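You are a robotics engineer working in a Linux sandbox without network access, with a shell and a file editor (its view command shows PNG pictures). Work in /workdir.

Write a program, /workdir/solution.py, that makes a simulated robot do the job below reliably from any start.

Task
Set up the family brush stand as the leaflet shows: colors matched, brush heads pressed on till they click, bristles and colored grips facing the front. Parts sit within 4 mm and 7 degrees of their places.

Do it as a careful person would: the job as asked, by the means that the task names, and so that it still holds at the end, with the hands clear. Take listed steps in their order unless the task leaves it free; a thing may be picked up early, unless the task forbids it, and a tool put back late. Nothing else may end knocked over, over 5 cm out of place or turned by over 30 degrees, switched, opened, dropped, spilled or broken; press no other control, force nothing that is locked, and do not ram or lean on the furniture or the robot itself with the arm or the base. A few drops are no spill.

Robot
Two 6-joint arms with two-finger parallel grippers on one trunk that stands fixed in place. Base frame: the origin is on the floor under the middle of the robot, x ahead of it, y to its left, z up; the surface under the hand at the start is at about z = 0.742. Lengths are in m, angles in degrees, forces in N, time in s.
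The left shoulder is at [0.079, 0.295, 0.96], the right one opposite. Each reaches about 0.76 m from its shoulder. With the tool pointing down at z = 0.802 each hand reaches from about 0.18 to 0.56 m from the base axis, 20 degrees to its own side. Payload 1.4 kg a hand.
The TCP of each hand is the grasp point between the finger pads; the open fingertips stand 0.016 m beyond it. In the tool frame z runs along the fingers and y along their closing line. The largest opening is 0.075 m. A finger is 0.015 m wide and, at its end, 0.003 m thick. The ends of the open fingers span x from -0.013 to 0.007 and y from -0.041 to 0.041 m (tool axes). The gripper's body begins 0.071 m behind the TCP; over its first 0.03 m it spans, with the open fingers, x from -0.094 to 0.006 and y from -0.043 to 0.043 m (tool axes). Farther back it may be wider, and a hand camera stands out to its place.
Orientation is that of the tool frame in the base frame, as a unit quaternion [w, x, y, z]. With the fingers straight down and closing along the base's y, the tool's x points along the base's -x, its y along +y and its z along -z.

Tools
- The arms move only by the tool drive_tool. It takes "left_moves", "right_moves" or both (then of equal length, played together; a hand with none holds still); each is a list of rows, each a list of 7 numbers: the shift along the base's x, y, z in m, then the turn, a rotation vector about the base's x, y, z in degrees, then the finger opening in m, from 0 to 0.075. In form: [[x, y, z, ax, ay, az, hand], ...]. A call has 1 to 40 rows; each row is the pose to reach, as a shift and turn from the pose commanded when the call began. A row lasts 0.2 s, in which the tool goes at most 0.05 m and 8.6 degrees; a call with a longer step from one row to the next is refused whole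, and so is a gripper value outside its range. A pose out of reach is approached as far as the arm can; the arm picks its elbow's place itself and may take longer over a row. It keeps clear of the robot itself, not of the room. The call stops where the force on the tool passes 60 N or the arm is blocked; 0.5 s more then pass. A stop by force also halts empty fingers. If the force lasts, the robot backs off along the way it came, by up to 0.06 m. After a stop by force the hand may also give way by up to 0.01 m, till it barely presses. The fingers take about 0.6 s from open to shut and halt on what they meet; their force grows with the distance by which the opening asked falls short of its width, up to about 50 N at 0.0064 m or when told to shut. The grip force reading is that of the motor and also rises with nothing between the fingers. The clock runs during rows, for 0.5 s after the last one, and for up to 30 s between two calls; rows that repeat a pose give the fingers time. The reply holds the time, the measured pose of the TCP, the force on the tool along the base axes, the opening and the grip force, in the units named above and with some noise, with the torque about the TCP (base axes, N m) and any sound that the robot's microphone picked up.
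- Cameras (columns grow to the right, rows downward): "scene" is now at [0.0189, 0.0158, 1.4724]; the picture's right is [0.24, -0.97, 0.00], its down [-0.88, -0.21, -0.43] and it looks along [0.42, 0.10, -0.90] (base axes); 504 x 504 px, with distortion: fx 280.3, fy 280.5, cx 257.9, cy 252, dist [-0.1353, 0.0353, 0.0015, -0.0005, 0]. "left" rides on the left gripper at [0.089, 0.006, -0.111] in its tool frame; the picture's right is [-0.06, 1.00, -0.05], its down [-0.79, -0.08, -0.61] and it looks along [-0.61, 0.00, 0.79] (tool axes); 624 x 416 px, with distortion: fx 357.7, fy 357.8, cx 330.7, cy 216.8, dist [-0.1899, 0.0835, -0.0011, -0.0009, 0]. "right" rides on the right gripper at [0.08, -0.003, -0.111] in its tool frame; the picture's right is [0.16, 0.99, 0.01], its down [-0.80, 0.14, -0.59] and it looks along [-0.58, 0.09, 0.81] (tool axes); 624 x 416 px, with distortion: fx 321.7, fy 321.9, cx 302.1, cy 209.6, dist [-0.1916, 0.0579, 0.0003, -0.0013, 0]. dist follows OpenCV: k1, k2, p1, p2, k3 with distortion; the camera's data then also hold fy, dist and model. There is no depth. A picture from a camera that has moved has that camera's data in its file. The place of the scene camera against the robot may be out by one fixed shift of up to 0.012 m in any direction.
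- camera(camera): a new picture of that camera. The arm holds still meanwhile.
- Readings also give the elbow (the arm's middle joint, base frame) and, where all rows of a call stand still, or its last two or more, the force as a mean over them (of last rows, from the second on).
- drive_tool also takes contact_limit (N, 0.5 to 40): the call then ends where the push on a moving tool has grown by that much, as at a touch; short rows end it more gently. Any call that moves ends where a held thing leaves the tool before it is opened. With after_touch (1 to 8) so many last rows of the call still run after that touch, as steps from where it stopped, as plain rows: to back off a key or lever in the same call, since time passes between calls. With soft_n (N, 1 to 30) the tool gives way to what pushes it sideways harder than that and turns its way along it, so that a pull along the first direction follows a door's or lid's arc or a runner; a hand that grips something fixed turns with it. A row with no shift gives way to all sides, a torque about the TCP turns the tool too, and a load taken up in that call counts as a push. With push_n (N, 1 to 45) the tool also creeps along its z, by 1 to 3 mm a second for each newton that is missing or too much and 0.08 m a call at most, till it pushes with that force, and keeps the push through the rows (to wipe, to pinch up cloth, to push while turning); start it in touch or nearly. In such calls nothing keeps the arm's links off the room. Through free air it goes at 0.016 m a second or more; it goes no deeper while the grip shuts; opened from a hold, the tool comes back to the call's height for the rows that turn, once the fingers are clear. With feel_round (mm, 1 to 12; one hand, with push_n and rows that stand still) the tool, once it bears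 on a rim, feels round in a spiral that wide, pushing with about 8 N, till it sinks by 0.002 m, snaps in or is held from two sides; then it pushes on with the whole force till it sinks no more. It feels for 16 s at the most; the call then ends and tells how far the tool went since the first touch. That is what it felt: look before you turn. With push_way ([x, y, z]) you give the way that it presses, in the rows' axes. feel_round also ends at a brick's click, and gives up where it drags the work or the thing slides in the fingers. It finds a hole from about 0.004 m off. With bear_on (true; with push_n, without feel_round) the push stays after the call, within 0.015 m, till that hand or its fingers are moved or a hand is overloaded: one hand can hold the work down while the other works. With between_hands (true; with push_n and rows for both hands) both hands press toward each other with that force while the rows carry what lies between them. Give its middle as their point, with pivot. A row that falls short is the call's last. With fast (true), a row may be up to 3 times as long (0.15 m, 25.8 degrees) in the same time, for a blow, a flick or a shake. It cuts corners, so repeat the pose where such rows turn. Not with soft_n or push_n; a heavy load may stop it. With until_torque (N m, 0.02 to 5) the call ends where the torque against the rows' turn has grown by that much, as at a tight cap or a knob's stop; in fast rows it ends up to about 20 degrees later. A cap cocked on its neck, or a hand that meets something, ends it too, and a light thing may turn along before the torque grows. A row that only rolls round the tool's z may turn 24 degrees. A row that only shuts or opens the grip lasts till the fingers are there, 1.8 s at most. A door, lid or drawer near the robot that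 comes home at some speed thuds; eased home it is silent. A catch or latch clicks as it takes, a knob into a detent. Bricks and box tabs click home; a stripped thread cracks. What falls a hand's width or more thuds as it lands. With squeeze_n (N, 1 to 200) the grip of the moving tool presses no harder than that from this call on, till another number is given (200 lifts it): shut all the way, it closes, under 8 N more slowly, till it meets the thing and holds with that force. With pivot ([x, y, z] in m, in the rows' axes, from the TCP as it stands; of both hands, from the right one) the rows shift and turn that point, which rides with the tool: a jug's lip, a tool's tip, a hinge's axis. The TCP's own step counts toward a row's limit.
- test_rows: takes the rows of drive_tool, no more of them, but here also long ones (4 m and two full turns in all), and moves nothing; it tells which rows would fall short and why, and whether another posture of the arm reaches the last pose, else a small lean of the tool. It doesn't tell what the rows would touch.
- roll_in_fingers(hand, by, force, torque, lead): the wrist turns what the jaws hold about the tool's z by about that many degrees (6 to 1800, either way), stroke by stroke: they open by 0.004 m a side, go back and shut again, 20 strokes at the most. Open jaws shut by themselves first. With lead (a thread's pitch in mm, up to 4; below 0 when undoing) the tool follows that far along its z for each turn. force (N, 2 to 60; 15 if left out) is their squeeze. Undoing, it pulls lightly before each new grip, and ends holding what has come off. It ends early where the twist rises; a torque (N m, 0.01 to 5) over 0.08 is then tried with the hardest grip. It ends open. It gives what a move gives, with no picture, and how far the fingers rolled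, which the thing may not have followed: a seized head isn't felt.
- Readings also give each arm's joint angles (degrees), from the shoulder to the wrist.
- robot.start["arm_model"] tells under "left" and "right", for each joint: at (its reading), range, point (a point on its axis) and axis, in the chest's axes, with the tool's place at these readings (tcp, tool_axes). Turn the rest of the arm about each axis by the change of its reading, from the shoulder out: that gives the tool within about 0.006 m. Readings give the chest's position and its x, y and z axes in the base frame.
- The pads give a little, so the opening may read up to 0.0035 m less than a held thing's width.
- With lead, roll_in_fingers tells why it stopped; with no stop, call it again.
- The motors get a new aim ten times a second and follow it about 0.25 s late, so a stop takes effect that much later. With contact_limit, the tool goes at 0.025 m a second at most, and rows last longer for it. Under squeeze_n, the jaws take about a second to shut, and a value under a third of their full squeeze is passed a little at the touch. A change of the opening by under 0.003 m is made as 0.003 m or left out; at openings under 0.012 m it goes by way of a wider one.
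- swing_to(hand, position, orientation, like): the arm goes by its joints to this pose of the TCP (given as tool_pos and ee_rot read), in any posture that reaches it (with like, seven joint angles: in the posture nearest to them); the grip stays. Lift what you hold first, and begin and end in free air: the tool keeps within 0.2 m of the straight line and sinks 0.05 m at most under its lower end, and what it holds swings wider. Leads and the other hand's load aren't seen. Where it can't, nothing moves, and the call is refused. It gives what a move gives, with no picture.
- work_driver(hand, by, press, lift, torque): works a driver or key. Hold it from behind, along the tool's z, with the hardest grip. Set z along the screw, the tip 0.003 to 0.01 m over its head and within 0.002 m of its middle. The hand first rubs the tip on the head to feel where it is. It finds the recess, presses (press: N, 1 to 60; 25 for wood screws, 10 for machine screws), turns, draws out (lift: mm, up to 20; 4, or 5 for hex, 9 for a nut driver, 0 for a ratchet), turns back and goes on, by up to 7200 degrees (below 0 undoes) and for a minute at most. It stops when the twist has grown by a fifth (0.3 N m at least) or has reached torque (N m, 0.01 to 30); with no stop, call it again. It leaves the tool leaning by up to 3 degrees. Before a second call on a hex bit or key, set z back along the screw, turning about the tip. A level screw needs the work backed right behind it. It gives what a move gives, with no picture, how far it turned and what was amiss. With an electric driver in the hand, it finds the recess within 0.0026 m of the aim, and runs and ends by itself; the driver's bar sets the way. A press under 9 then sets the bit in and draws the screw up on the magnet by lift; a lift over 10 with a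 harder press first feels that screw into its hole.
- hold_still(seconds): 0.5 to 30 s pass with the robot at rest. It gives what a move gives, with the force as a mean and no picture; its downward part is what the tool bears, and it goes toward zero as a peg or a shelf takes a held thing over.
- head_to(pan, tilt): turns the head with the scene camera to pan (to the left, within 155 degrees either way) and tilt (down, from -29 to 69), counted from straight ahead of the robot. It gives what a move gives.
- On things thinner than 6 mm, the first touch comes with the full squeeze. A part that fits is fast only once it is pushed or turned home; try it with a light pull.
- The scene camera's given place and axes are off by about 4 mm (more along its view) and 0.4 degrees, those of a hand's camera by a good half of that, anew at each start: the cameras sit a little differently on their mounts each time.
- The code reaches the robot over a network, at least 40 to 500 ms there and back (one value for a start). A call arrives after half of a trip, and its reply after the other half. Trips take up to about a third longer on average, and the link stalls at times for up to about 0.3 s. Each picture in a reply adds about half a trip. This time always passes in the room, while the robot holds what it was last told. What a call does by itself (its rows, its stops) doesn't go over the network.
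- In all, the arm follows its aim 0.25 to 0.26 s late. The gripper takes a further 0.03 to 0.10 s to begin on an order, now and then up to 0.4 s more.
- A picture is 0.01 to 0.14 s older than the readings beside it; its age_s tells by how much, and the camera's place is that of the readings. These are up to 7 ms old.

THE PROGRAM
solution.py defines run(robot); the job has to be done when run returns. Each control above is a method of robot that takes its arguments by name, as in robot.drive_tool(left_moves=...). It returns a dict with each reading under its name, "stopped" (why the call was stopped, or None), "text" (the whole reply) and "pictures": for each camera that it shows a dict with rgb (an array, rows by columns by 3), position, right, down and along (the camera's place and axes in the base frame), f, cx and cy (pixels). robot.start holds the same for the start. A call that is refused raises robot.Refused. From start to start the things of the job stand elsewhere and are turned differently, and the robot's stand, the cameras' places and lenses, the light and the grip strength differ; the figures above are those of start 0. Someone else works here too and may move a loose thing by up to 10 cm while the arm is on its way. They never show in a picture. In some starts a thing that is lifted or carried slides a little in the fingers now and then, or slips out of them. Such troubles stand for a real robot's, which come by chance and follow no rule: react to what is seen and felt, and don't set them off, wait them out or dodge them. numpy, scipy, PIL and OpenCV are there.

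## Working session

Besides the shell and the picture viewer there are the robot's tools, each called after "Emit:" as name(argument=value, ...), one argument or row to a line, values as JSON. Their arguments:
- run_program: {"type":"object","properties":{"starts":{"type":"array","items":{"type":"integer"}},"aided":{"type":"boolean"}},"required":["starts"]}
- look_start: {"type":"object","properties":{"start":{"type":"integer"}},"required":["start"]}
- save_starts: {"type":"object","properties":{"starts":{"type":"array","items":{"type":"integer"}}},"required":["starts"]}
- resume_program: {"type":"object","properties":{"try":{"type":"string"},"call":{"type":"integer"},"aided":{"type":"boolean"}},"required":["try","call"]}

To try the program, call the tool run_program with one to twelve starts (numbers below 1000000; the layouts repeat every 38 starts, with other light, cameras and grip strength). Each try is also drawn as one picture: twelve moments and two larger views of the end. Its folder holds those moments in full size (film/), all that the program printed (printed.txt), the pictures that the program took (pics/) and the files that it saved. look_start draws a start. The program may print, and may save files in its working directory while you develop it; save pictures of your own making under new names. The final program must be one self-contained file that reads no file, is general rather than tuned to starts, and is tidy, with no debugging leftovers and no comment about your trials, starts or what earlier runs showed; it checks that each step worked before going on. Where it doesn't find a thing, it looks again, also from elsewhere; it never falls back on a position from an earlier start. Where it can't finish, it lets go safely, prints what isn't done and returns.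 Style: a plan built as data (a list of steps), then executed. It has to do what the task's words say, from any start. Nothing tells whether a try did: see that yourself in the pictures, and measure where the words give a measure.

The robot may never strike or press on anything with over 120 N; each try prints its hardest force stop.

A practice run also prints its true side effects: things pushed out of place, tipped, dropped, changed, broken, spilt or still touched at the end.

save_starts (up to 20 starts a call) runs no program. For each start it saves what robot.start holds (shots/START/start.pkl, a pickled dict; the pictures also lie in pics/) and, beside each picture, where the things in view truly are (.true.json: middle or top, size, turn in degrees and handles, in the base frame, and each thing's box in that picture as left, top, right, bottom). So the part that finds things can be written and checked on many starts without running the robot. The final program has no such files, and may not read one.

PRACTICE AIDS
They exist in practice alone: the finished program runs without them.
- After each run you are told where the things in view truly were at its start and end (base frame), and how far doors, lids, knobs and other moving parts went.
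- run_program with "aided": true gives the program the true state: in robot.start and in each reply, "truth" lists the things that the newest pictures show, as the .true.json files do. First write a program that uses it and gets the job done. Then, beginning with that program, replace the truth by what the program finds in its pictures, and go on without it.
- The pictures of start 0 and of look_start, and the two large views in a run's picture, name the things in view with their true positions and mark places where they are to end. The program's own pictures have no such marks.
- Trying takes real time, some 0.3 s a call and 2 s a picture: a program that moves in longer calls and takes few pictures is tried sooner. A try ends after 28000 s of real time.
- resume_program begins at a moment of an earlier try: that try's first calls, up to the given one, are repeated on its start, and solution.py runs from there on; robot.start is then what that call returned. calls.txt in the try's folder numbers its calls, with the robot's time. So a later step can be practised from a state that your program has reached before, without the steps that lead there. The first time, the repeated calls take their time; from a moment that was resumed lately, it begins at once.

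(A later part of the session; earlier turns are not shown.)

Emit:
run_program(
  starts=[45,49,53,54,55,56,57,58,59,60,61,62],
  aided=true,
)

```text
start 45: the program ran to its end; ended at 1350 s after 695 calls; force stops 0; side effects: none; picture: runs/052_start45/film.png
truly, at the start (base frame, m): family brush stand middle [0.451, 0.06, 0.751], turned 174.0 degrees; pink toothbrush handle middle [0.432, 0.393, 0.818], turned -47.0 degrees; pink ring middle [0.249, -0.324, 0.734], turned -98.0 degrees; blue toothbrush handle middle [0.42, 0.334, 0.818], turned 86.0 degrees; blue ring middle [0.36, -0.157, 0.738], turned -4.0 degrees; green toothbrush handle middle [0.409, 0.275, 0.818], turned 165.0 degrees; green ring middle [0.353, -0.337, 0.734], turned -16.0 degrees; floss box middle [0.475, 0.475, 0.753], turned -174.0 degrees; gray drip saucer middle [0.312, -0.212, 0.742], turned 96.0 degrees; yellow rinsing cup middle [0.288, 0.317, 0.775], turned -37.0 degrees; brush head middle [0.409, -0.153, 0.775], turned -96.0 degrees; brush head middle [0.402, -0.213, 0.775], turned -96.0 degrees; brush head middle [0.396, -0.272, 0.775], turned -96.0 degrees; handle tray middle [0.357, 0.346, 0.738], turned -101.0 degrees; brush head tray middle [0.339, -0.206, 0.742], turned -96.0 degrees; toothbrush leaflet middle [0.732, 0.014, 0.863], turned -96.0 degrees
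truly, at the end (base frame, m): family brush stand middle [0.451, 0.06, 0.751], turned 174.0 degrees; pink toothbrush handle middle [0.562, 0.048, 0.838], turned 174.0 degrees; blue toothbrush handle middle [0.51, 0.054, 0.838], turned 177.0 degrees; green toothbrush handle middle [0.459, 0.059, 0.838], turned 174.0 degrees; green ring middle [0.459, 0.059, 0.896], turned -38.0 degrees; floss box middle [0.411, 0.064, 0.777], turned 174.0 degrees; gray drip saucer middle [0.348, 0.071, 0.762], turned 141.0 degrees; yellow rinsing cup middle [0.348, 0.071, 0.799], turned -63.0 degrees; brush head middle [0.563, 0.049, 0.937], turned 177.0 degrees; brush head middle [0.51, 0.056, 0.937], turned 174.0 degrees; brush head middle [0.459, 0.061, 0.938], turned 174.0 degrees; handle tray middle [0.356, 0.346, 0.738], turned -101.0 degrees; brush head tray middle [0.34, -0.206, 0.742], turned -95.0 degrees

start 49: the program ran to its end; ended at 1283 s after 548 calls; force stops 0; side effects: none; picture: runs/052_start49/film.png
truly, at the start (base frame, m): family brush stand middle [0.413, 0.082, 0.77], turned -71.0 degrees; pink toothbrush handle middle [0.383, 0.293, 0.837], turned 179.0 degrees; pink ring middle [0.285, -0.357, 0.753], turned 120.0 degrees; blue toothbrush handle middle [0.384, 0.353, 0.837], turned 111.0 degrees; blue ring middle [0.377, -0.302, 0.757], turned 40.0 degrees; green toothbrush handle middle [0.384, 0.413, 0.837], turned 113.0 degrees; green ring middle [0.378, -0.15, 0.757], turned 150.0 degrees; floss box middle [0.261, 0.395, 0.776], turned -125.0 degrees; gray drip saucer middle [0.307, -0.25, 0.76], turned -86.0 degrees; yellow rinsing cup middle [0.256, 0.318, 0.793], turned -117.0 degrees; brush head middle [0.421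, -0.168, 0.794], turned -89.0 degrees; brush head middle [0.444, -0.28, 0.79], turned -89.0 degrees; handle tray middle [0.319, 0.354, 0.757], turned -91.0 degrees; brush head tray middle [0.358, -0.229, 0.761], turned -89.0 degrees; toothbrush leaflet middle [0.711, 0.093, 0.881], turned -90.0 degrees
truly, at the end (base frame, m): family brush stand middle [0.412, 0.082, 0.77], turned -71.0 degrees; pink toothbrush handle middle [0.376, 0.188, 0.857], turned -70.0 degrees; pink ring middle [0.376, 0.188, 0.915], turned 117.0 degrees; blue toothbrush handle middle [0.392, 0.14, 0.857], turned -72.0 degrees; blue ring middle [0.392, 0.14, 0.915], turned 172.0 degrees; green toothbrush handle middle [0.41, 0.091, 0.857], turned -72.0 degrees; green ring middle [0.41, 0.09, 0.915], turned -165.0 degrees; floss box middle [0.425, 0.044, 0.796], turned 110.0 degrees; gray drip saucer middle [0.447, -0.016, 0.78], turned -33.0 degrees; yellow rinsing cup middle [0.446, -0.015, 0.817], turned -127.0 degrees; brush head middle [0.408, 0.09, 0.956], turned -72.0 degrees; brush head middle [0.391, 0.139, 0.956], turned -71.0 degrees; brush head middle [0.375, 0.188, 0.956], turned -71.0 degrees; handle tray middle [0.319, 0.355, 0.757], turned -91.0 degrees; brush head tray middle [0.363, -0.231, 0.761], turned -89.0 degrees; blue pajama top middle [0.529, 0.599, 0.778], its own corners (two of the hem, then the upper outer ends) [[0.553, 0.609, 0.761], [0.53, 0.617, 0.75], [0.464, 0.683, 0.75], [0.562, 0.5, 0.764]], the middle of its top edge [0.479, 0.577, 0.75], 22% lying open

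start 53: the program ran to its end; ended at 1348 s after 616 calls; force stops 0; side effects: none; picture: runs/052_start53/film.png
truly, at the start (base frame, m): family brush stand middle [0.466, 0.158, 0.753], turned -170.0 degrees; pink toothbrush handle middle [0.486, 0.362, 0.82], turned -172.0 degrees; pink ring middle [0.375, -0.175, 0.74], turned 91.0 degrees; blue toothbrush handle middle [0.466, 0.419, 0.82], turned 86.0 degrees; blue ring middle [0.306, -0.201, 0.74], turned 103.0 degrees; green toothbrush handle middle [0.446, 0.476, 0.82], turned 123.0 degrees; green ring middle [0.393, -0.112, 0.74], turned 93.0 degrees; floss box middle [0.337, 0.404, 0.759], turned 121.0 degrees; gray drip saucer middle [0.473, -0.296, 0.74], turned -82.0 degrees; yellow rinsing cup middle [0.37, 0.331, 0.776], turned 92.0 degrees; brush head middle [0.456, -0.092, 0.777], turned -85.0 degrees; brush head middle [0.462, -0.153, 0.777], turned -53.0 degrees; brush head middle [0.45, -0.193, 0.773], turned -65.0 degrees; handle tray middle [0.405, 0.398, 0.74], turned -71.0 degrees; brush head tray middle [0.398, -0.157, 0.744], turned -85.0 degrees
truly, at the end (base frame, m): family brush stand middle [0.466, 0.158, 0.753], turned -170.0 degrees; pink toothbrush handle middle [0.576, 0.178, 0.84], turned -168.0 degrees; pink ring middle [0.576, 0.178, 0.898], turned 143.0 degrees; blue toothbrush handle middle [0.525, 0.168, 0.84], turned -171.0 degrees; blue ring middle [0.525, 0.169, 0.898], turned 179.0 degrees; green toothbrush handle middle [0.473, 0.16, 0.84], turned -169.0 degrees; green ring middle [0.473, 0.16, 0.898], turned 114.0 degrees; floss box middle [0.427, 0.151, 0.779], turned 10.0 degrees; gray drip saucer middle [0.364, 0.139, 0.764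], turned 1.0 degrees; yellow rinsing cup middle [0.363, 0.14, 0.8], turned 60.0 degrees; brush head middle [0.575, 0.18, 0.939], turned -169.0 degrees; brush head middle [0.525, 0.17, 0.939], turned -170.0 degrees; brush head middle [0.473, 0.161, 0.939], turned -169.0 degrees; handle tray middle [0.405, 0.398, 0.74], turned -71.0 degrees; brush head tray middle [0.398, -0.158, 0.744], turned -86.0 degrees

start 54: the program ran to its end; ended at 1091 s after 541 calls; force stops 0; side effects: none; picture: runs/052_start54/film.png
truly, at the start (base frame, m): family brush stand middle [0.408, 0.075, 0.77], turned 31.0 degrees; pink toothbrush handle middle [0.431, 0.297, 0.837], turned 70.0 degrees; pink ring middle [0.415, -0.352, 0.753], turned 72.0 degrees; blue toothbrush handle middle [0.45, 0.415, 0.837], turned -118.0 degrees; blue ring middle [0.316, -0.172, 0.757], turned 49.0 degrees; green toothbrush handle middle [0.44, 0.356, 0.837], turned -58.0 degrees; green ring middle [0.361, -0.181, 0.757], turned 73.0 degrees; floss box middle [0.297, 0.421, 0.776], turned 161.0 degrees; gray drip saucer middle [0.288, -0.23, 0.76], turned 151.0 degrees; yellow rinsing cup middle [0.35, 0.318, 0.793], turned -54.0 degrees; brush head middle [0.404, -0.183, 0.79], turned -83.0 degrees; brush head middle [0.416, -0.217, 0.794], turned -144.0 degrees; brush head middle [0.429, -0.277, 0.79], turned -74.0 degrees; handle tray middle [0.376, 0.366, 0.757], turned -99.0 degrees; brush head tray middle [0.352, -0.215, 0.761], turned -93.0 degrees; toothbrush leaflet middle [0.723, 0.057, 0.882], turned -88.0 degrees
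truly, at the end (base frame, m): family brush stand middle [0.408, 0.075, 0.77], turned 31.0 degrees; pink toothbrush handle middle [0.312, 0.019, 0.857], turned 31.0 degrees; blue toothbrush handle middle [0.357, 0.045, 0.857], turned 30.0 degrees; green toothbrush handle middle [0.401, 0.071, 0.857], turned 27.0 degrees; green ring middle [0.401, 0.071, 0.915], turned 64.0 degrees; floss box middle [0.442, 0.096, 0.796], turned 31.0 degrees; gray drip saucer middle [0.497, 0.128, 0.78], turned 115.0 degrees; yellow rinsing cup middle [0.496, 0.128, 0.817], turned -75.0 degrees; brush head middle [0.402, 0.07, 0.956], turned 30.0 degrees; brush head middle [0.358, 0.044, 0.956], turned 27.0 degrees; brush head middle [0.313, 0.017, 0.956], turned 31.0 degrees; handle tray middle [0.376, 0.366, 0.757], turned -99.0 degrees; brush head tray middle [0.351, -0.218, 0.761], turned -92.0 degrees; blue pajama top middle [0.573, 0.598, 0.779], its own corners (two of the hem, then the upper outer ends) [[0.598, 0.606, 0.761], [0.576, 0.616, 0.75], [0.514, 0.686, 0.75], [0.599, 0.497, 0.765]], the middle of its top edge [0.522, 0.58, 0.75], 22% lying open

start 55: the program ran to its end; ended at 1227 s after 673 calls; force stops 0; side effects: none; picture: runs/052_start55/film.png
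truly, at the start (base frame, m): family brush stand middle [0.518, 0.054, 0.762], turned 17.0 degrees; pink toothbrush handle middle [0.527, 0.262, 0.829], turned -47.0 degrees; pink ring middle [0.459, -0.191, 0.749], turned -128.0 degrees; blue toothbrush handle middle [0.54, 0.321, 0.829], turned 139.0 degrees; blue ring middle [0.452, -0.304, 0.749], turned 25.0 degrees; green toothbrush handle middle [0.553, 0.379, 0.829], turned -47.0 degrees; green ring middle [0.522, -0.36, 0.745], turned 91.0 degrees; floss box middle [0.46, 0.389, 0.768], turned -154.0 degrees; gray drip saucer middle [0.42, -0.239, 0.752], turned 128.0 degrees; yellow rinsing cup middle [0.422, 0.321, 0.785], turned 63.0 degrees; brush head middle [0.513, -0.162, 0.782], turned -60.0 degrees; brush head middle [0.503, -0.241, 0.782], turned -109.0 degrees; brush head middle [0.524, -0.296, 0.786], turned -92.0 degrees; handle tray middle [0.477, 0.335, 0.749], turned -103.0 degrees; brush head tray middle [0.462, -0.234, 0.753], turned -92.0 degrees; blue pajama top middle [0.629, 0.599, 0.771], its own corners (two of the hem, then the upper outer ends) [[0.653, 0.61, 0.753], [0.63, 0.617, 0.742], [0.563, 0.683, 0.742], [0.662, 0.501, 0.757]], the middle of its top edge [0.579, 0.577, 0.742], 22% lying open
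truly, at the end (base frame, m): family brush stand middle [0.518, 0.054, 0.762], turned 17.0 degrees; pink toothbrush handle middle [0.41, 0.023, 0.849], turned 16.0 degrees; blue toothbrush handle middle [0.46, 0.038, 0.849], turned 17.0 degrees; green toothbrush handle middle [0.51, 0.052, 0.849], turned 16.0 degrees; green ring middle [0.511, 0.052, 0.907], turned 53.0 degrees; floss box middle [0.556, 0.066, 0.788], turned -164.0 degrees; gray drip saucer middle [0.617, 0.084, 0.772], turned 119.0 degrees; yellow rinsing cup middle [0.618, 0.084, 0.809], turned 33.0 degrees; brush head middle [0.511, 0.051, 0.948], turned 19.0 degrees; brush head middle [0.461, 0.036, 0.948], turned 18.0 degrees; brush head middle [0.411, 0.021, 0.948], turned 16.0 degrees; handle tray middle [0.476, 0.335, 0.749], turned -103.0 degrees; brush head tray middle [0.464, -0.235, 0.753], turned -91.0 degrees

start 56: the program ran to its end; ended at 1266 s after 644 calls; force stops 0; side effects: none; picture: runs/052_start56/film.png
truly, at the start (base frame, m): family brush stand middle [0.481, 0.23, 0.758], turned 31.0 degrees; pink toothbrush handle middle [0.464, 0.416, 0.825], turned 42.0 degrees; pink ring middle [0.424, -0.055, 0.745], turned -173.0 degrees; blue toothbrush handle middle [0.47, 0.476, 0.825], turned -46.0 degrees; blue ring middle [0.415, -0.178, 0.745], turned -124.0 degrees; green toothbrush handle middle [0.459, 0.356, 0.825], turned -162.0 degrees; green ring middle [0.427, -0.098, 0.745], turned 142.0 degrees; floss box middle [0.34, 0.497, 0.764], turned -162.0 degrees; gray drip saucer middle [0.365, -0.097, 0.748], turned 45.0 degrees; yellow rinsing cup middle [0.373, 0.379, 0.781], turned 28.0 degrees; brush head middle [0.492, -0.038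, 0.777], turned -104.0 degrees; brush head middle [0.512, -0.125, 0.777], turned -107.0 degrees; brush head middle [0.474, -0.163, 0.777], turned -104.0 degrees; handle tray middle [0.4, 0.422, 0.745], turned -96.0 degrees; brush head tray middle [0.437, -0.103, 0.749], turned -93.0 degrees; blue pajama top middle [0.591, 0.731, 0.766], its own corners (two of the hem, then the upper outer ends) [[0.615, 0.743, 0.749], [0.592, 0.75, 0.738], [0.522, 0.812, 0.738], [0.629, 0.635, 0.752]], the middle of its top edge [0.543, 0.708, 0.738], 22% lying open
truly, at the end (base frame, m): family brush stand middle [0.481, 0.23, 0.758], turned 31.0 degrees; pink toothbrush handle middle [0.385, 0.172, 0.845], turned 29.0 degrees; blue toothbrush handle middle [0.429, 0.199, 0.845], turned 29.0 degrees; green toothbrush handle middle [0.474, 0.226, 0.845], turned 31.0 degrees; green ring middle [0.474, 0.227, 0.903], turned -179.0 degrees; floss box middle [0.515, 0.251, 0.784], turned -150.0 degrees; gray drip saucer middle [0.57, 0.283, 0.768], turned 45.0 degrees; yellow rinsing cup middle [0.569, 0.283, 0.805], turned 16.0 degrees; brush head middle [0.475, 0.225, 0.943], turned 31.0 degrees; brush head middle [0.429, 0.198, 0.943], turned 30.0 degrees; brush head middle [0.385, 0.171, 0.944], turned 29.0 degrees; handle tray middle [0.4, 0.422, 0.745], turned -96.0 degrees

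start 57: the program ran to its end; ended at 1437 s after 659 calls; force stops 0; side effects: none; picture: runs/052_start57/film.png
truly, at the start (base frame, m): family brush stand middle [0.544, 0.072, 0.758], turned -18.0 degrees; pink toothbrush handle middle [0.512, 0.319, 0.825], turned -72.0 degrees; blue toothbrush handle middle [0.51, 0.259, 0.825], turned -40.0 degrees; green toothbrush handle middle [0.514, 0.379, 0.825], turned -115.0 degrees; green ring middle [0.449, -0.156, 0.745], turned 110.0 degrees; floss box middle [0.415, 0.37, 0.764], turned -29.0 degrees; gray drip saucer middle [0.421, -0.268, 0.749], turned 135.0 degrees; yellow rinsing cup middle [0.418, 0.267, 0.781], turned 111.0 degrees; brush head middle [0.532, -0.163, 0.778], turned -90.0 degrees; brush head middle [0.539, -0.207, 0.782], turned -78.0 degrees; brush head middle [0.543, -0.292, 0.778], turned -68.0 degrees; handle tray middle [0.447, 0.322, 0.745], turned -92.0 degrees; brush head tray middle [0.476, -0.22, 0.749], turned -78.0 degrees
truly, at the end (base frame, m): family brush stand middle [0.544, 0.071, 0.758], turned -18.0 degrees; pink toothbrush handle middle [0.437, 0.107, 0.845], turned -17.0 degrees; pink ring middle [0.437, 0.107, 0.903], turned -147.0 degrees; blue toothbrush handle middle [0.486, 0.09, 0.845], turned -17.0 degrees; blue ring middle [0.487, 0.09, 0.903], turned -94.0 degrees; green toothbrush handle middle [0.535, 0.074, 0.845], turned -19.0 degrees; green ring middle [0.535, 0.074, 0.903], turned 142.0 degrees; floss box middle [0.581, 0.059, 0.784], turned -19.0 degrees; gray drip saucer middle [0.642, 0.039, 0.769], turned 176.0 degrees; yellow rinsing cup middle [0.642, 0.039, 0.805], turned 87.0 degrees; brush head middle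 [0.535, 0.073, 0.944], turned -14.0 degrees; brush head middle [0.486, 0.088, 0.944], turned -18.0 degrees; brush head middle [0.436, 0.105, 0.945], turned -16.0 degrees; handle tray middle [0.445, 0.321, 0.745], turned -93.0 degrees; brush head tray middle [0.479, -0.222, 0.749], turned -78.0 degrees

start 58: the program ran to its end; ended at 1516 s after 777 calls; force stops 0; side effects: none; picture: runs/052_start58/film.png
truly, at the start (base frame, m): family brush stand middle [0.5, 0.098, 0.761], turned 149.0 degrees; pink toothbrush handle middle [0.524, 0.353, 0.828], turned -162.0 degrees; pink ring middle [0.493, -0.223, 0.748], turned 64.0 degrees; blue toothbrush handle middle [0.527, 0.413, 0.828], turned 143.0 degrees; blue ring middle [0.508, -0.273, 0.748], turned -145.0 degrees; green toothbrush handle middle [0.522, 0.293, 0.828], turned -94.0 degrees; green ring middle [0.471, -0.172, 0.748], turned 4.0 degrees; floss box middle [0.456, 0.389, 0.767], turned 2.0 degrees; gray drip saucer middle [0.432, -0.287, 0.751], turned -98.0 degrees; yellow rinsing cup middle [0.406, 0.316, 0.784], turned 64.0 degrees; brush head middle [0.514, -0.159, 0.78], turned -88.0 degrees; brush head middle [0.544, -0.206, 0.784], turned -115.0 degrees; brush head middle [0.547, -0.283, 0.78], turned -98.0 degrees; handle tray middle [0.46, 0.356, 0.748], turned -93.0 degrees; brush head tray middle [0.481, -0.214, 0.752], turned -84.0 degrees
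truly, at the end (base frame, m): family brush stand middle [0.499, 0.1, 0.761], turned 148.0 degrees; pink toothbrush handle middle [0.593, 0.041, 0.848], turned 148.0 degrees; pink ring middle [0.594, 0.041, 0.906], turned 84.0 degrees; blue toothbrush handle middle [0.549, 0.068, 0.848], turned 148.0 degrees; blue ring middle [0.549, 0.068, 0.906], turned -100.0 degrees; green toothbrush handle middle [0.504, 0.096, 0.848], turned 148.0 degrees; green ring middle [0.505, 0.096, 0.905], turned 27.0 degrees; floss box middle [0.465, 0.121, 0.787], turned -31.0 degrees; gray drip saucer middle [0.411, 0.155, 0.771], turned -1.0 degrees; yellow rinsing cup middle [0.41, 0.154, 0.808], turned 39.0 degrees; brush head middle [0.594, 0.042, 0.946], turned 149.0 degrees; brush head middle [0.549, 0.069, 0.946], turned 148.0 degrees; brush head middle [0.505, 0.097, 0.946], turned 149.0 degrees; handle tray middle [0.459, 0.356, 0.748], turned -93.0 degrees; brush head tray middle [0.488, -0.2, 0.752], turned -96.0 degrees

start 59: the program ran to its end; ended at 1647 s after 781 calls; force stops 1, the hardest at 60 N; side effects: none; picture: runs/052_start59/film.png
truly, at the start (base frame, m): family brush stand middle [0.456, -0.032, 0.758], turned -46.0 degrees; pink toothbrush handle middle [0.418, 0.316, 0.825], turned 27.0 degrees; pink ring middle [0.37, -0.408, 0.741], turned 171.0 degrees; blue toothbrush handle middle [0.397, 0.372, 0.825], turned 141.0 degrees; blue ring middle [0.404, -0.208, 0.745], turned -149.0 degrees; green toothbrush handle middle [0.439, 0.26, 0.825], turned -62.0 degrees; green ring middle [0.329, -0.348, 0.745], turned 136.0 degrees; floss box middle [0.308, 0.34, 0.764], turned -26.0 degrees; gray drip saucer middle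 [0.326, -0.297, 0.748], turned 46.0 degrees; yellow rinsing cup middle [0.337, 0.259, 0.781], turned -34.0 degrees; brush head middle [0.472, -0.186, 0.778], turned -98.0 degrees; brush head middle [0.485, -0.254, 0.778], turned -108.0 degrees; brush head middle [0.452, -0.317, 0.778], turned -64.0 degrees; brush head tray middle [0.4, -0.277, 0.749], turned -83.0 degrees; handle tray middle [0.357, 0.293, 0.745], turned -69.0 degrees
truly, at the end (base frame, m): family brush stand middle [0.456, -0.032, 0.758], turned -46.0 degrees; pink toothbrush handle middle [0.378, 0.05, 0.845], turned -46.0 degrees; pink ring middle [0.378, 0.05, 0.903], turned -61.0 degrees; blue toothbrush handle middle [0.415, 0.012, 0.845], turned -47.0 degrees; blue ring middle [0.415, 0.012, 0.903], turned -136.0 degrees; green toothbrush handle middle [0.45, -0.025, 0.845], turned -47.0 degrees; green ring middle [0.45, -0.025, 0.903], turned 133.0 degrees; floss box middle [0.483, -0.061, 0.784], turned 133.0 degrees; gray drip saucer middle [0.527, -0.107, 0.768], turned 2.0 degrees; yellow rinsing cup middle [0.526, -0.106, 0.805], turned -26.0 degrees; brush head middle [0.449, -0.027, 0.944], turned -43.0 degrees; brush head middle [0.413, 0.011, 0.944], turned -45.0 degrees; brush head middle [0.377, 0.049, 0.944], turned -46.0 degrees; handle tray middle [0.356, 0.292, 0.745], turned -69.0 degrees; brush head tray middle [0.401, -0.277, 0.749], turned -83.0 degrees; blue pajama top middle [0.537, 0.554, 0.766], its own corners (two of the hem, then the upper outer ends) [[0.561, 0.565, 0.749], [0.537, 0.572, 0.738], [0.469, 0.636, 0.738], [0.572, 0.457, 0.752]], the middle of its top edge [0.487, 0.531, 0.738], 22% lying open

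start 60: the program ran to its end; ended at 1176 s after 606 calls; force stops 0; side effects: none; picture: runs/052_start60/film.png
truly, at the start (base frame, m): family brush stand middle [0.501, 0.015, 0.762], turned -81.0 degrees; pink toothbrush handle middle [0.511, 0.382, 0.829], turned -31.0 degrees; pink ring middle [0.478, -0.267, 0.749], turned 68.0 degrees; blue toothbrush handle middle [0.513, 0.322, 0.829], turned 22.0 degrees; blue ring middle [0.479, -0.186, 0.749], turned -15.0 degrees; green toothbrush handle middle [0.515, 0.262, 0.829], turned 69.0 degrees; green ring middle [0.524, -0.385, 0.745], turned 157.0 degrees; floss box middle [0.457, 0.314, 0.768], turned 18.0 degrees; gray drip saucer middle [0.382, -0.325, 0.752], turned -51.0 degrees; yellow rinsing cup middle [0.396, 0.298, 0.785], turned 27.0 degrees; brush head middle [0.51, -0.212, 0.782], turned -81.0 degrees; brush head middle [0.521, -0.261, 0.786], turned -90.0 degrees; brush head middle [0.521, -0.319, 0.786], turned -128.0 degrees; handle tray middle [0.448, 0.319, 0.749], turned -88.0 degrees; brush head tray middle [0.457, -0.261, 0.753], turned -90.0 degrees
truly, at the end (base frame, m): family brush stand middle [0.501, 0.015, 0.762], turned -81.0 degrees; pink toothbrush handle middle [0.483, 0.126, 0.849], turned -79.0 degrees; pink ring middle [0.483, 0.126, 0.907], turned 118.0 degrees; blue toothbrush handle middle [0.49, 0.075, 0.849], turned -82.0 degrees; blue ring middle [0.49, 0.075, 0.907], turned 82.0 degrees; green toothbrush handle middle [0.498, 0.023, 0.849], turned -81.0 degrees; green ring middle [0.498, 0.024, 0.907], turned 119.0 degrees; floss box middle [0.507, -0.024, 0.788], turned 100.0 degrees; gray drip saucer middle [0.517, -0.086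, 0.772], turned 29.0 degrees; yellow rinsing cup middle [0.518, -0.087, 0.809], turned -17.0 degrees; brush head middle [0.497, 0.023, 0.948], turned -80.0 degrees; brush head middle [0.489, 0.075, 0.948], turned -76.0 degrees; brush head middle [0.482, 0.126, 0.948], turned -79.0 degrees; handle tray middle [0.448, 0.319, 0.749], turned -88.0 degrees; brush head tray middle [0.461, -0.261, 0.753], turned -90.0 degrees

start 61: the program ran to its end; ended at 1110 s after 583 calls; force stops 0; side effects: none; picture: runs/052_start61/film.png
truly, at the start (base frame, m): family brush stand middle [0.428, 0.058, 0.764], turned 28.0 degrees; pink toothbrush handle middle [0.431, 0.339, 0.831], turned 40.0 degrees; pink ring middle [0.443, -0.315, 0.747], turned 28.0 degrees; blue toothbrush handle middle [0.425, 0.279, 0.831], turned -112.0 degrees; blue ring middle [0.386, -0.157, 0.751], turned -39.0 degrees; green toothbrush handle middle [0.438, 0.398, 0.831], turned 114.0 degrees; green ring middle [0.377, -0.324, 0.747], turned -126.0 degrees; floss box middle [0.416, 0.507, 0.766], turned -79.0 degrees; gray drip saucer middle [0.354, -0.248, 0.754], turned -19.0 degrees; yellow rinsing cup middle [0.302, 0.324, 0.787], turned 135.0 degrees; brush head middle [0.459, -0.131, 0.788], turned -85.0 degrees; brush head middle [0.465, -0.19, 0.788], turned -85.0 degrees; brush head middle [0.448, -0.255, 0.784], turned -90.0 degrees; handle tray middle [0.367, 0.346, 0.751], turned -96.0 degrees; brush head tray middle [0.402, -0.196, 0.755], turned -85.0 degrees; toothbrush leaflet middle [0.74, 0.121, 0.876], turned -87.0 degrees
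truly, at the end (base frame, m): family brush stand middle [0.428, 0.058, 0.764], turned 28.0 degrees; pink toothbrush handle middle [0.329, 0.006, 0.851], turned 27.0 degrees; blue toothbrush handle middle [0.376, 0.03, 0.851], turned 28.0 degrees; blue ring middle [0.376, 0.031, 0.909], turned -18.0 degrees; green toothbrush handle middle [0.421, 0.055, 0.851], turned 26.0 degrees; green ring middle [0.421, 0.055, 0.909], turned -4.0 degrees; floss box middle [0.464, 0.077, 0.79], turned -151.0 degrees; gray drip saucer middle [0.52, 0.107, 0.774], turned -58.0 degrees; yellow rinsing cup middle [0.52, 0.107, 0.811], turned 146.0 degrees; brush head middle [0.421, 0.053, 0.95], turned 29.0 degrees; brush head middle [0.376, 0.029, 0.95], turned 28.0 degrees; brush head middle [0.33, 0.005, 0.95], turned 27.0 degrees; handle tray middle [0.365, 0.346, 0.751], turned -96.0 degrees; brush head tray middle [0.404, -0.195, 0.755], turned -85.0 degrees; blue pajama top middle [0.517, 0.644, 0.773], its own corners (two of the hem, then the upper outer ends) [[0.54, 0.656, 0.755], [0.517, 0.662, 0.744], [0.447, 0.724, 0.744], [0.555, 0.548, 0.759]], the middle of its top edge [0.468, 0.62, 0.745], 22% lying open

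start 62: the program ran to its end; ended at 1528 s after 659 calls; force stops 0; side effects: none; picture: runs/052_start62/film.png
truly, at the start (base frame, m): family brush stand middle [0.425, 0.189, 0.771], turned 158.0 degrees; pink toothbrush handle middle [0.424, 0.529, 0.838], turned 51.0 degrees; pink ring middle [0.498, -0.198, 0.754], turned -156.0 degrees; blue toothbrush handle middle [0.416, 0.41, 0.838], turned 142.0 degrees; blue ring middle [0.388, -0.031, 0.758], turned 38.0 degrees; green toothbrush handle middle [0.42, 0.47, 0.838], turned -61.0 degrees; green ring middle [0.335, -0.17, 0.758], turned -128.0 degrees; floss box middle [0.367, 0.526, 0.777], turned -150.0 degrees; gray drip saucer middle [0.348, -0.107, 0.761], turned 118.0 degrees; yellow rinsing cup middle [0.309, 0.427, 0.794], turned -83.0 degrees; brush head middle [0.476, -0.001, 0.791], turned -100.0 degrees; brush head middle [0.44, -0.094, 0.791], turned -101.0 degrees; brush head middle [0.474, -0.119, 0.791], turned -86.0 degrees; handle tray middle [0.355, 0.474, 0.758], turned -94.0 degrees; brush head tray middle [0.404, -0.088, 0.762], turned -84.0 degrees
truly, at the end (base frame, m): family brush stand middle [0.425, 0.189, 0.771], turned 158.0 degrees; pink toothbrush handle middle [0.529, 0.147, 0.858], turned 157.0 degrees; blue toothbrush handle middle [0.48, 0.166, 0.858], turned 160.0 degrees; green toothbrush handle middle [0.432, 0.186, 0.858], turned 159.0 degrees; floss box middle [0.388, 0.204, 0.797], turned -22.0 degrees; gray drip saucer middle [0.328, 0.228, 0.781], turned 139.0 degrees; yellow rinsing cup middle [0.329, 0.228, 0.818], turned -102.0 degrees; brush head middle [0.529, 0.148, 0.957], turned 163.0 degrees; brush head middle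 [0.481, 0.168, 0.957], turned 160.0 degrees; brush head middle [0.433, 0.187, 0.957], turned 158.0 degrees; handle tray middle [0.375, 0.482, 0.758], turned -95.0 degrees
```

```bash
cd /workdir; python3 tmp/judge.py '052*' | cut -c1-200; N=40 python3 tmp/ev.py '052_*' | sed 's/D:[a-z]*[0-9]* | //g; s/## [0-9]* heard: snap | //g' | cut -c1-1000
```

```text
052_start45 OK [1.4 3. ] snaps 3
052_start49 OK [1.6 1. ] snaps 3
052_start53 OK [1.5 2. ] snaps 3
052_start54 FAIL [54.2 18. ] snaps 3 brush head 54.2mm 18deg t9
052_start55 OK [2. 2.] snaps 3
052_start56 OK [1.8 2. ] snaps 3
052_start57 OK [1.6 4. ] snaps 3
052_start58 OK [2. 1.] snaps 3
052_start59 OK [2.4 3. ] snaps 3
052_start60 OK [2.1 5. ] snaps 3
052_start61 OK [1.8 2. ] snaps 3
052_start62 OK [1.1 5. ] snaps 3
== 052_start45
TROUBLE 67 the saucer is not where it was grasp, grasp, reach, reach, confirm | D:c694
== 052_start49
TROUBLE 122 the green handle may have turned grasp, grasp, reach, reach, confirm | BLOCKED 278 green ring 6.8 for 0 | MOVED head 294-302 [ 4. -2.  0.] | D:c547
== 052_start53
BLOCKED 266 pink ring 6.7 for 0 | D:c615
== 052_start54
BLOCKED 251 green ring 7.0 for 0 | MOVED head 267-275 [-1. -3.  1.] | D:c540
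== 052_start55
TROUBLE 285 the blue handle may have turned turn_to_front, twist, twist, grasp, grasp, reach, reach, confirm | D:c672
== 052_start56
TROUBLE 68 the fingers do not get to the saucer grasp, grasp, reach, reach | D:c643
== 052_start57
MOVED head 337-343 [ 2. -4.  0.] | D:c658
== 052_start58
BLOCKED 384 green ring 6.4 for 0 | MOVED head 547-549 [ 2.  7. -2.] | MOVED head 549-551 [ 1.  9. -8.] | MOVED head 551-553 [-5.  2. -3.] | BLOCKED 571 head 3.1 for -0.5 | MOVED head 569-575 [ 0. -3.  0.] | MOVED head 626-629 [ 3. -8. -2.] | MOVED head 631-633 [3. 1. 1.] | MOVED head 635-639 [7. 4. 2.] | MOVED head 651-656 [-4.  2.  0.] | D:c776
== 052_start59
BLOCKED 392 pink handle 15.0 for 10 | TROUBLE 467 the blue ring is not where it was grasp, grasp, reach, reach, confirm | ## stopped 684 stopped in row 14 (right hand): the force on the tool passed its limit at 60 N (the readings ar | D:c780
== 052_start60
BLOCKED 342 blue ring 5.7 for 0 | MOVED head 372-375 [3. 2. 0.] | D:c605
== 052_start61
D:c582
== 052_start62
MOVED handle 33-35 [ 9.  4. -1.] | TROUBLE 41 the fingers do not get to the floss grasp, grasp, reach, reach | MOVED handle 35-45 [11.  4.  0.] | D:c658
```

```bash
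cd /workdir && cp -r src src_v9 && ls && wc -l src/* && du -sh runs 2>/dev/null; df -h . | tail -1; cat mk.sh
```

```text
__pycache__
mk.sh
mkx.sh
pics
runs
shots
solution.py
src
src_v1
src_v2
src_v3
src_v4
src_v5
src_v6
src_v7
src_v8
src_v9
start0
tmp
   210 src/p1_geometry.py
   126 src/p2_shapes.py
    84 src/p3_parts.py
   203 src/p4_pictures.py
   241 src/p5_filter.py
   212 src/p6_arm.py
   379 src/p7_world.py
   363 src/p8_planning.py
   584 src/p9_skills.py
    31 src/pa_plan.py
  2433 total
13G	runs
/dev/vda        252G   15G   67G  19% /
#!/bin/bash
cd /workdir; cat src/p*.py tmp/dev.py "$@" > solution.py; python3 -m py_compile solution.py
```

```bash
cd /workdir && cat src/pa_plan.py && cat tmp/dev.py | head -80
```

```text
# ---------------------------------------------------------------- the job

PLAN = [
    ('find the stand and the parts', 'survey', []),
    ('floss into its slot', 'assemble', [('floss', 'stand', (SLOT, 0, DECK))]),
    ('saucer into its circle', 'assemble', [('saucer', 'stand', (CIRCLE, 0, DECK))]),
    ('cup onto the saucer', 'assemble', [('cup', 'saucer', (0, 0, SAUCER_FLOOR))]),
    ('handles into their sockets, grips to the front', 'assemble',
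     [(f'{colour} handle', 'stand', (SOCKETS[colour], 0, DECK)) for colour in COLOURS]),
    ('rings onto their handles', 'assemble',
     [(f'{colour} ring', f'{colour} handle', (0, 0, SHOULDER)) for colour in COLOURS]),
    ('grips still to the front', 'check', ['handle']),
    ('heads pressed on, bristles to the front', 'assemble',
     [('head', f'{colour} handle', (0, 0, COLLAR)) for colour in COLOURS]),
    ('everything still in place', 'check', ['handle', 'head', 'ring', 'floss', 'saucer', 'cup']),
    ('each head has clicked, in line with its grip', 'judge_heads', []),
    ('hands clear', 'clear_hands', []),
]


def run(robot):
    worker = Worker(robot)
    for number, (_, action, arguments) in enumerate(PLAN):
        try:
            getattr(worker, action)(*arguments)
        except (Trouble, robot.Refused) as trouble:
            print(f'Stopped because {trouble}. Not done:', '; '.join(step[0] for step in PLAN[number:]))
            worker.give_up()
            return

import sys, pickle, time, traceback
np.set_printoptions(precision=2, suppress=True, linewidth=220)
class Spy:
    def __init__(s, robot):
        s.r=robot; s.start=dict(robot.start); s.now=[]; s.t=0
        if len(s.start.get('pictures',{}))<3: s.start['pictures']=pickle.load(open('/workdir/shots/0/start.pkl','rb'))['pictures']
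        s.Refused=robot.Refused; s.log=[('start',{},robot.start)]; s.keep(robot.start); s.last=None
    def keep(s,o):
        s.now=o.get('truth',[]); s.t=o.get('time_s',s.t)
    def __getattr__(s,name):
        def call(**kw):
            o=s.last=getattr(s.r,name)(**kw); s.log.append((name,kw,{**o,'pictures':list(o.get('pictures',()))})); s.keep(o)
            for l in o['text'].splitlines():
                if any(k in l.lower() for k in('sound','click','thud','heard','slip','microphone')): print('   ##',len(s.log)-1,l[:200])
            if o.get('stopped'): print('   ## stopped',len(s.log)-1,o['stopped'])
            return o
        return call
    def dump(s): pickle.dump(s.log,open('calls.pkl','wb'))
KIND={'stand':'stand','tray':'tray','handle':'handle','head':'head','ring':'ring','saucer':'saucer','cup':'cup','box':'floss'}
def true_of(t,truth):
    c=[x for x in truth if 'size' in x and KIND.get(x['name'].split()[-1])==t.kind and (not t.colour or x['name'].startswith(t.colour))]
    return min(c,key=lambda x:norm(true_pose(x)[:3,3]-t.place())) if c and t.base is not None else None
def nearest(w,t,truth):
    x=true_of(t,truth)
    return np.r_[t.middle()-true_pose(x)[:3,3]-(x['foot_top_z'][1]-x['foot_top_z'][0])*500*UP,wrap(yaw(t.pose())-x['yaw'],SYMMETRY[t.kind]) if t.kind in SYMMETRY else 0] if x else None
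def true_pose(t):
    k=KIND.get(t['name'].split()[-1]); T=pose(np.r_[t['centre'][:2],t['foot_top_z'][0]]*1000)@turn(2,t['yaw'])
    return T@shift(0,1.5) if k=='head' else T
def from_truth(w,truth,noise=3):
    for t in truth:
        k=KIND.get(t['name'].split()[-1])
        if not k or 'size' not in t: continue
        c=t['name'].split()[0]; th=w.add(k,c if c in COLOURS else None); T=true_pose(t); th.true=t
        lv=0.03 if k in('stand','tray') else 0.2
        th.put(T,[noise,noise,20,lv,lv,2])
        z0=[x for x in truth if 'stand' in x['name']][0]['foot_top_z'][0]
        w.state.x[w.table_slot]=z0*1000
        w.rest(th)
def overlay(w,pic,matches,name=None,S=2):
    im=cv2.resize(pic.rgb[...,::-1].astype(np.uint8),None,fx=S,fy=S,interpolation=cv2.INTER_CUBIC)
    cs,_=cv2.findContours(cv2.resize(pic.blocked,None,fx=S,fy=S).astype(np.uint8),cv2.RETR_LIST,cv2.CHAIN_APPROX_SIMPLE); cv2.drawContours(im,cs,-1,(0,255,255),1)
    for t,m in matches.items():
        if hasattr(m,'outline'):
            for u in m.outline.lay(m.view)[0]: cv2.circle(im,tuple(int(k) for k in ((u+.5)*S-.5)*8),8,(255,0,255) if m.good else (0,0,255),-1,cv2.LINE_AA,3)
    if pic.camera.arm: im=im[::-1,::-1].copy()
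    if name: cv2.putText(im,name,(5,25),0,0.8,(0,255,255),2); cv2.imwrite(name+'.jpg',im,[1,80])
    return im
def brief(ms): return ' '.join(f"{t.name.replace(' ','')}{'' if m.good else '!'}({m.count},{m.quality:.2f},{m.score:.2f},{m.surprise:.0f})" for t,m in ms.items())
def fmt(v): return '['+' '.join(f'{x:.1f}' for x in v)+']' if v is not None else '-'
Plain=Worker
class Debug(Plain):
    def __init__(s,robot):
        global K; K=s
        sys.stdout=open('out.txt','w',buffering=1); s.spy=Spy(robot); s.focus=[]; s.seat=None; s.seen={}; super().__init__(s.spy); w=s.world
        shoot,find,widely=w.shoot,w.find,w.rematch
        def shoot2(cam):
            snap=snapshot(w,s); p=shoot(cam); pickle.dump((snap,s.spy.last['pictures'][cam.name],cam.name,s.spy.now),open(f's{s.n():03d}.pkl','wb'))
            for x in s.spy.now:
                if 'size' in x and x['name']!='brush head': s.seen[x['name']]=x
                elif 'size' in x: s.seen[tuple(np.round(np.array(x['centre'])*40))]=x
            return p
        def find2(p,t,*a,**k):
            m=find(p,t,*a,**k)
            if m: print('   found',s.n(),t.name,f'{m.merit:.2f}',fmt(t.place()),fmt(nearest(w,t,s.spy.now)))
            return m
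        def widely2(p,t,m,*a):
            r=widely(p,t,m,*a)
            if r is not m and t.kind!='tray': print('    wide',t.name,f'{m.merit:.2f},{m.surprise:.0f}->{r.merit:.2f}',fmt(difference(r.view,r.start)))
            return r
        w.shoot,w.find,w.rematch=shoot2,find2,widely2
    def n(s): return len(s.spy.log)-1
    def look(s,arm):
        ms=super().look(arm); f=[t for t in s.focus if t.base is not None]
        print('   ',s.n(),arm.side[0],brief({t:m for t,m in ms.items() if t in f or not m.good and m.share>.5 and m.count>30 and t.kind!='tray'}),*[fmt(nearest(s.world,t,s.spy.now)) for t in f],s.rel())
        return ms
    def rel(s):
        if len(s.focus)<2: return ''
        t,b=s.focus; r='est'+fmt(difference(t.pose(),s.seat.pose())); x,y=true_of(t,s.spy.now),true_of(b,s.spy.now)
        if x and y: r+=' true'+fmt(difference(true_pose(x),true_pose(y)@s.seat.offset)[[0,1,2,5]])+f" tilt {x['tilt']},{y['tilt']}"
```

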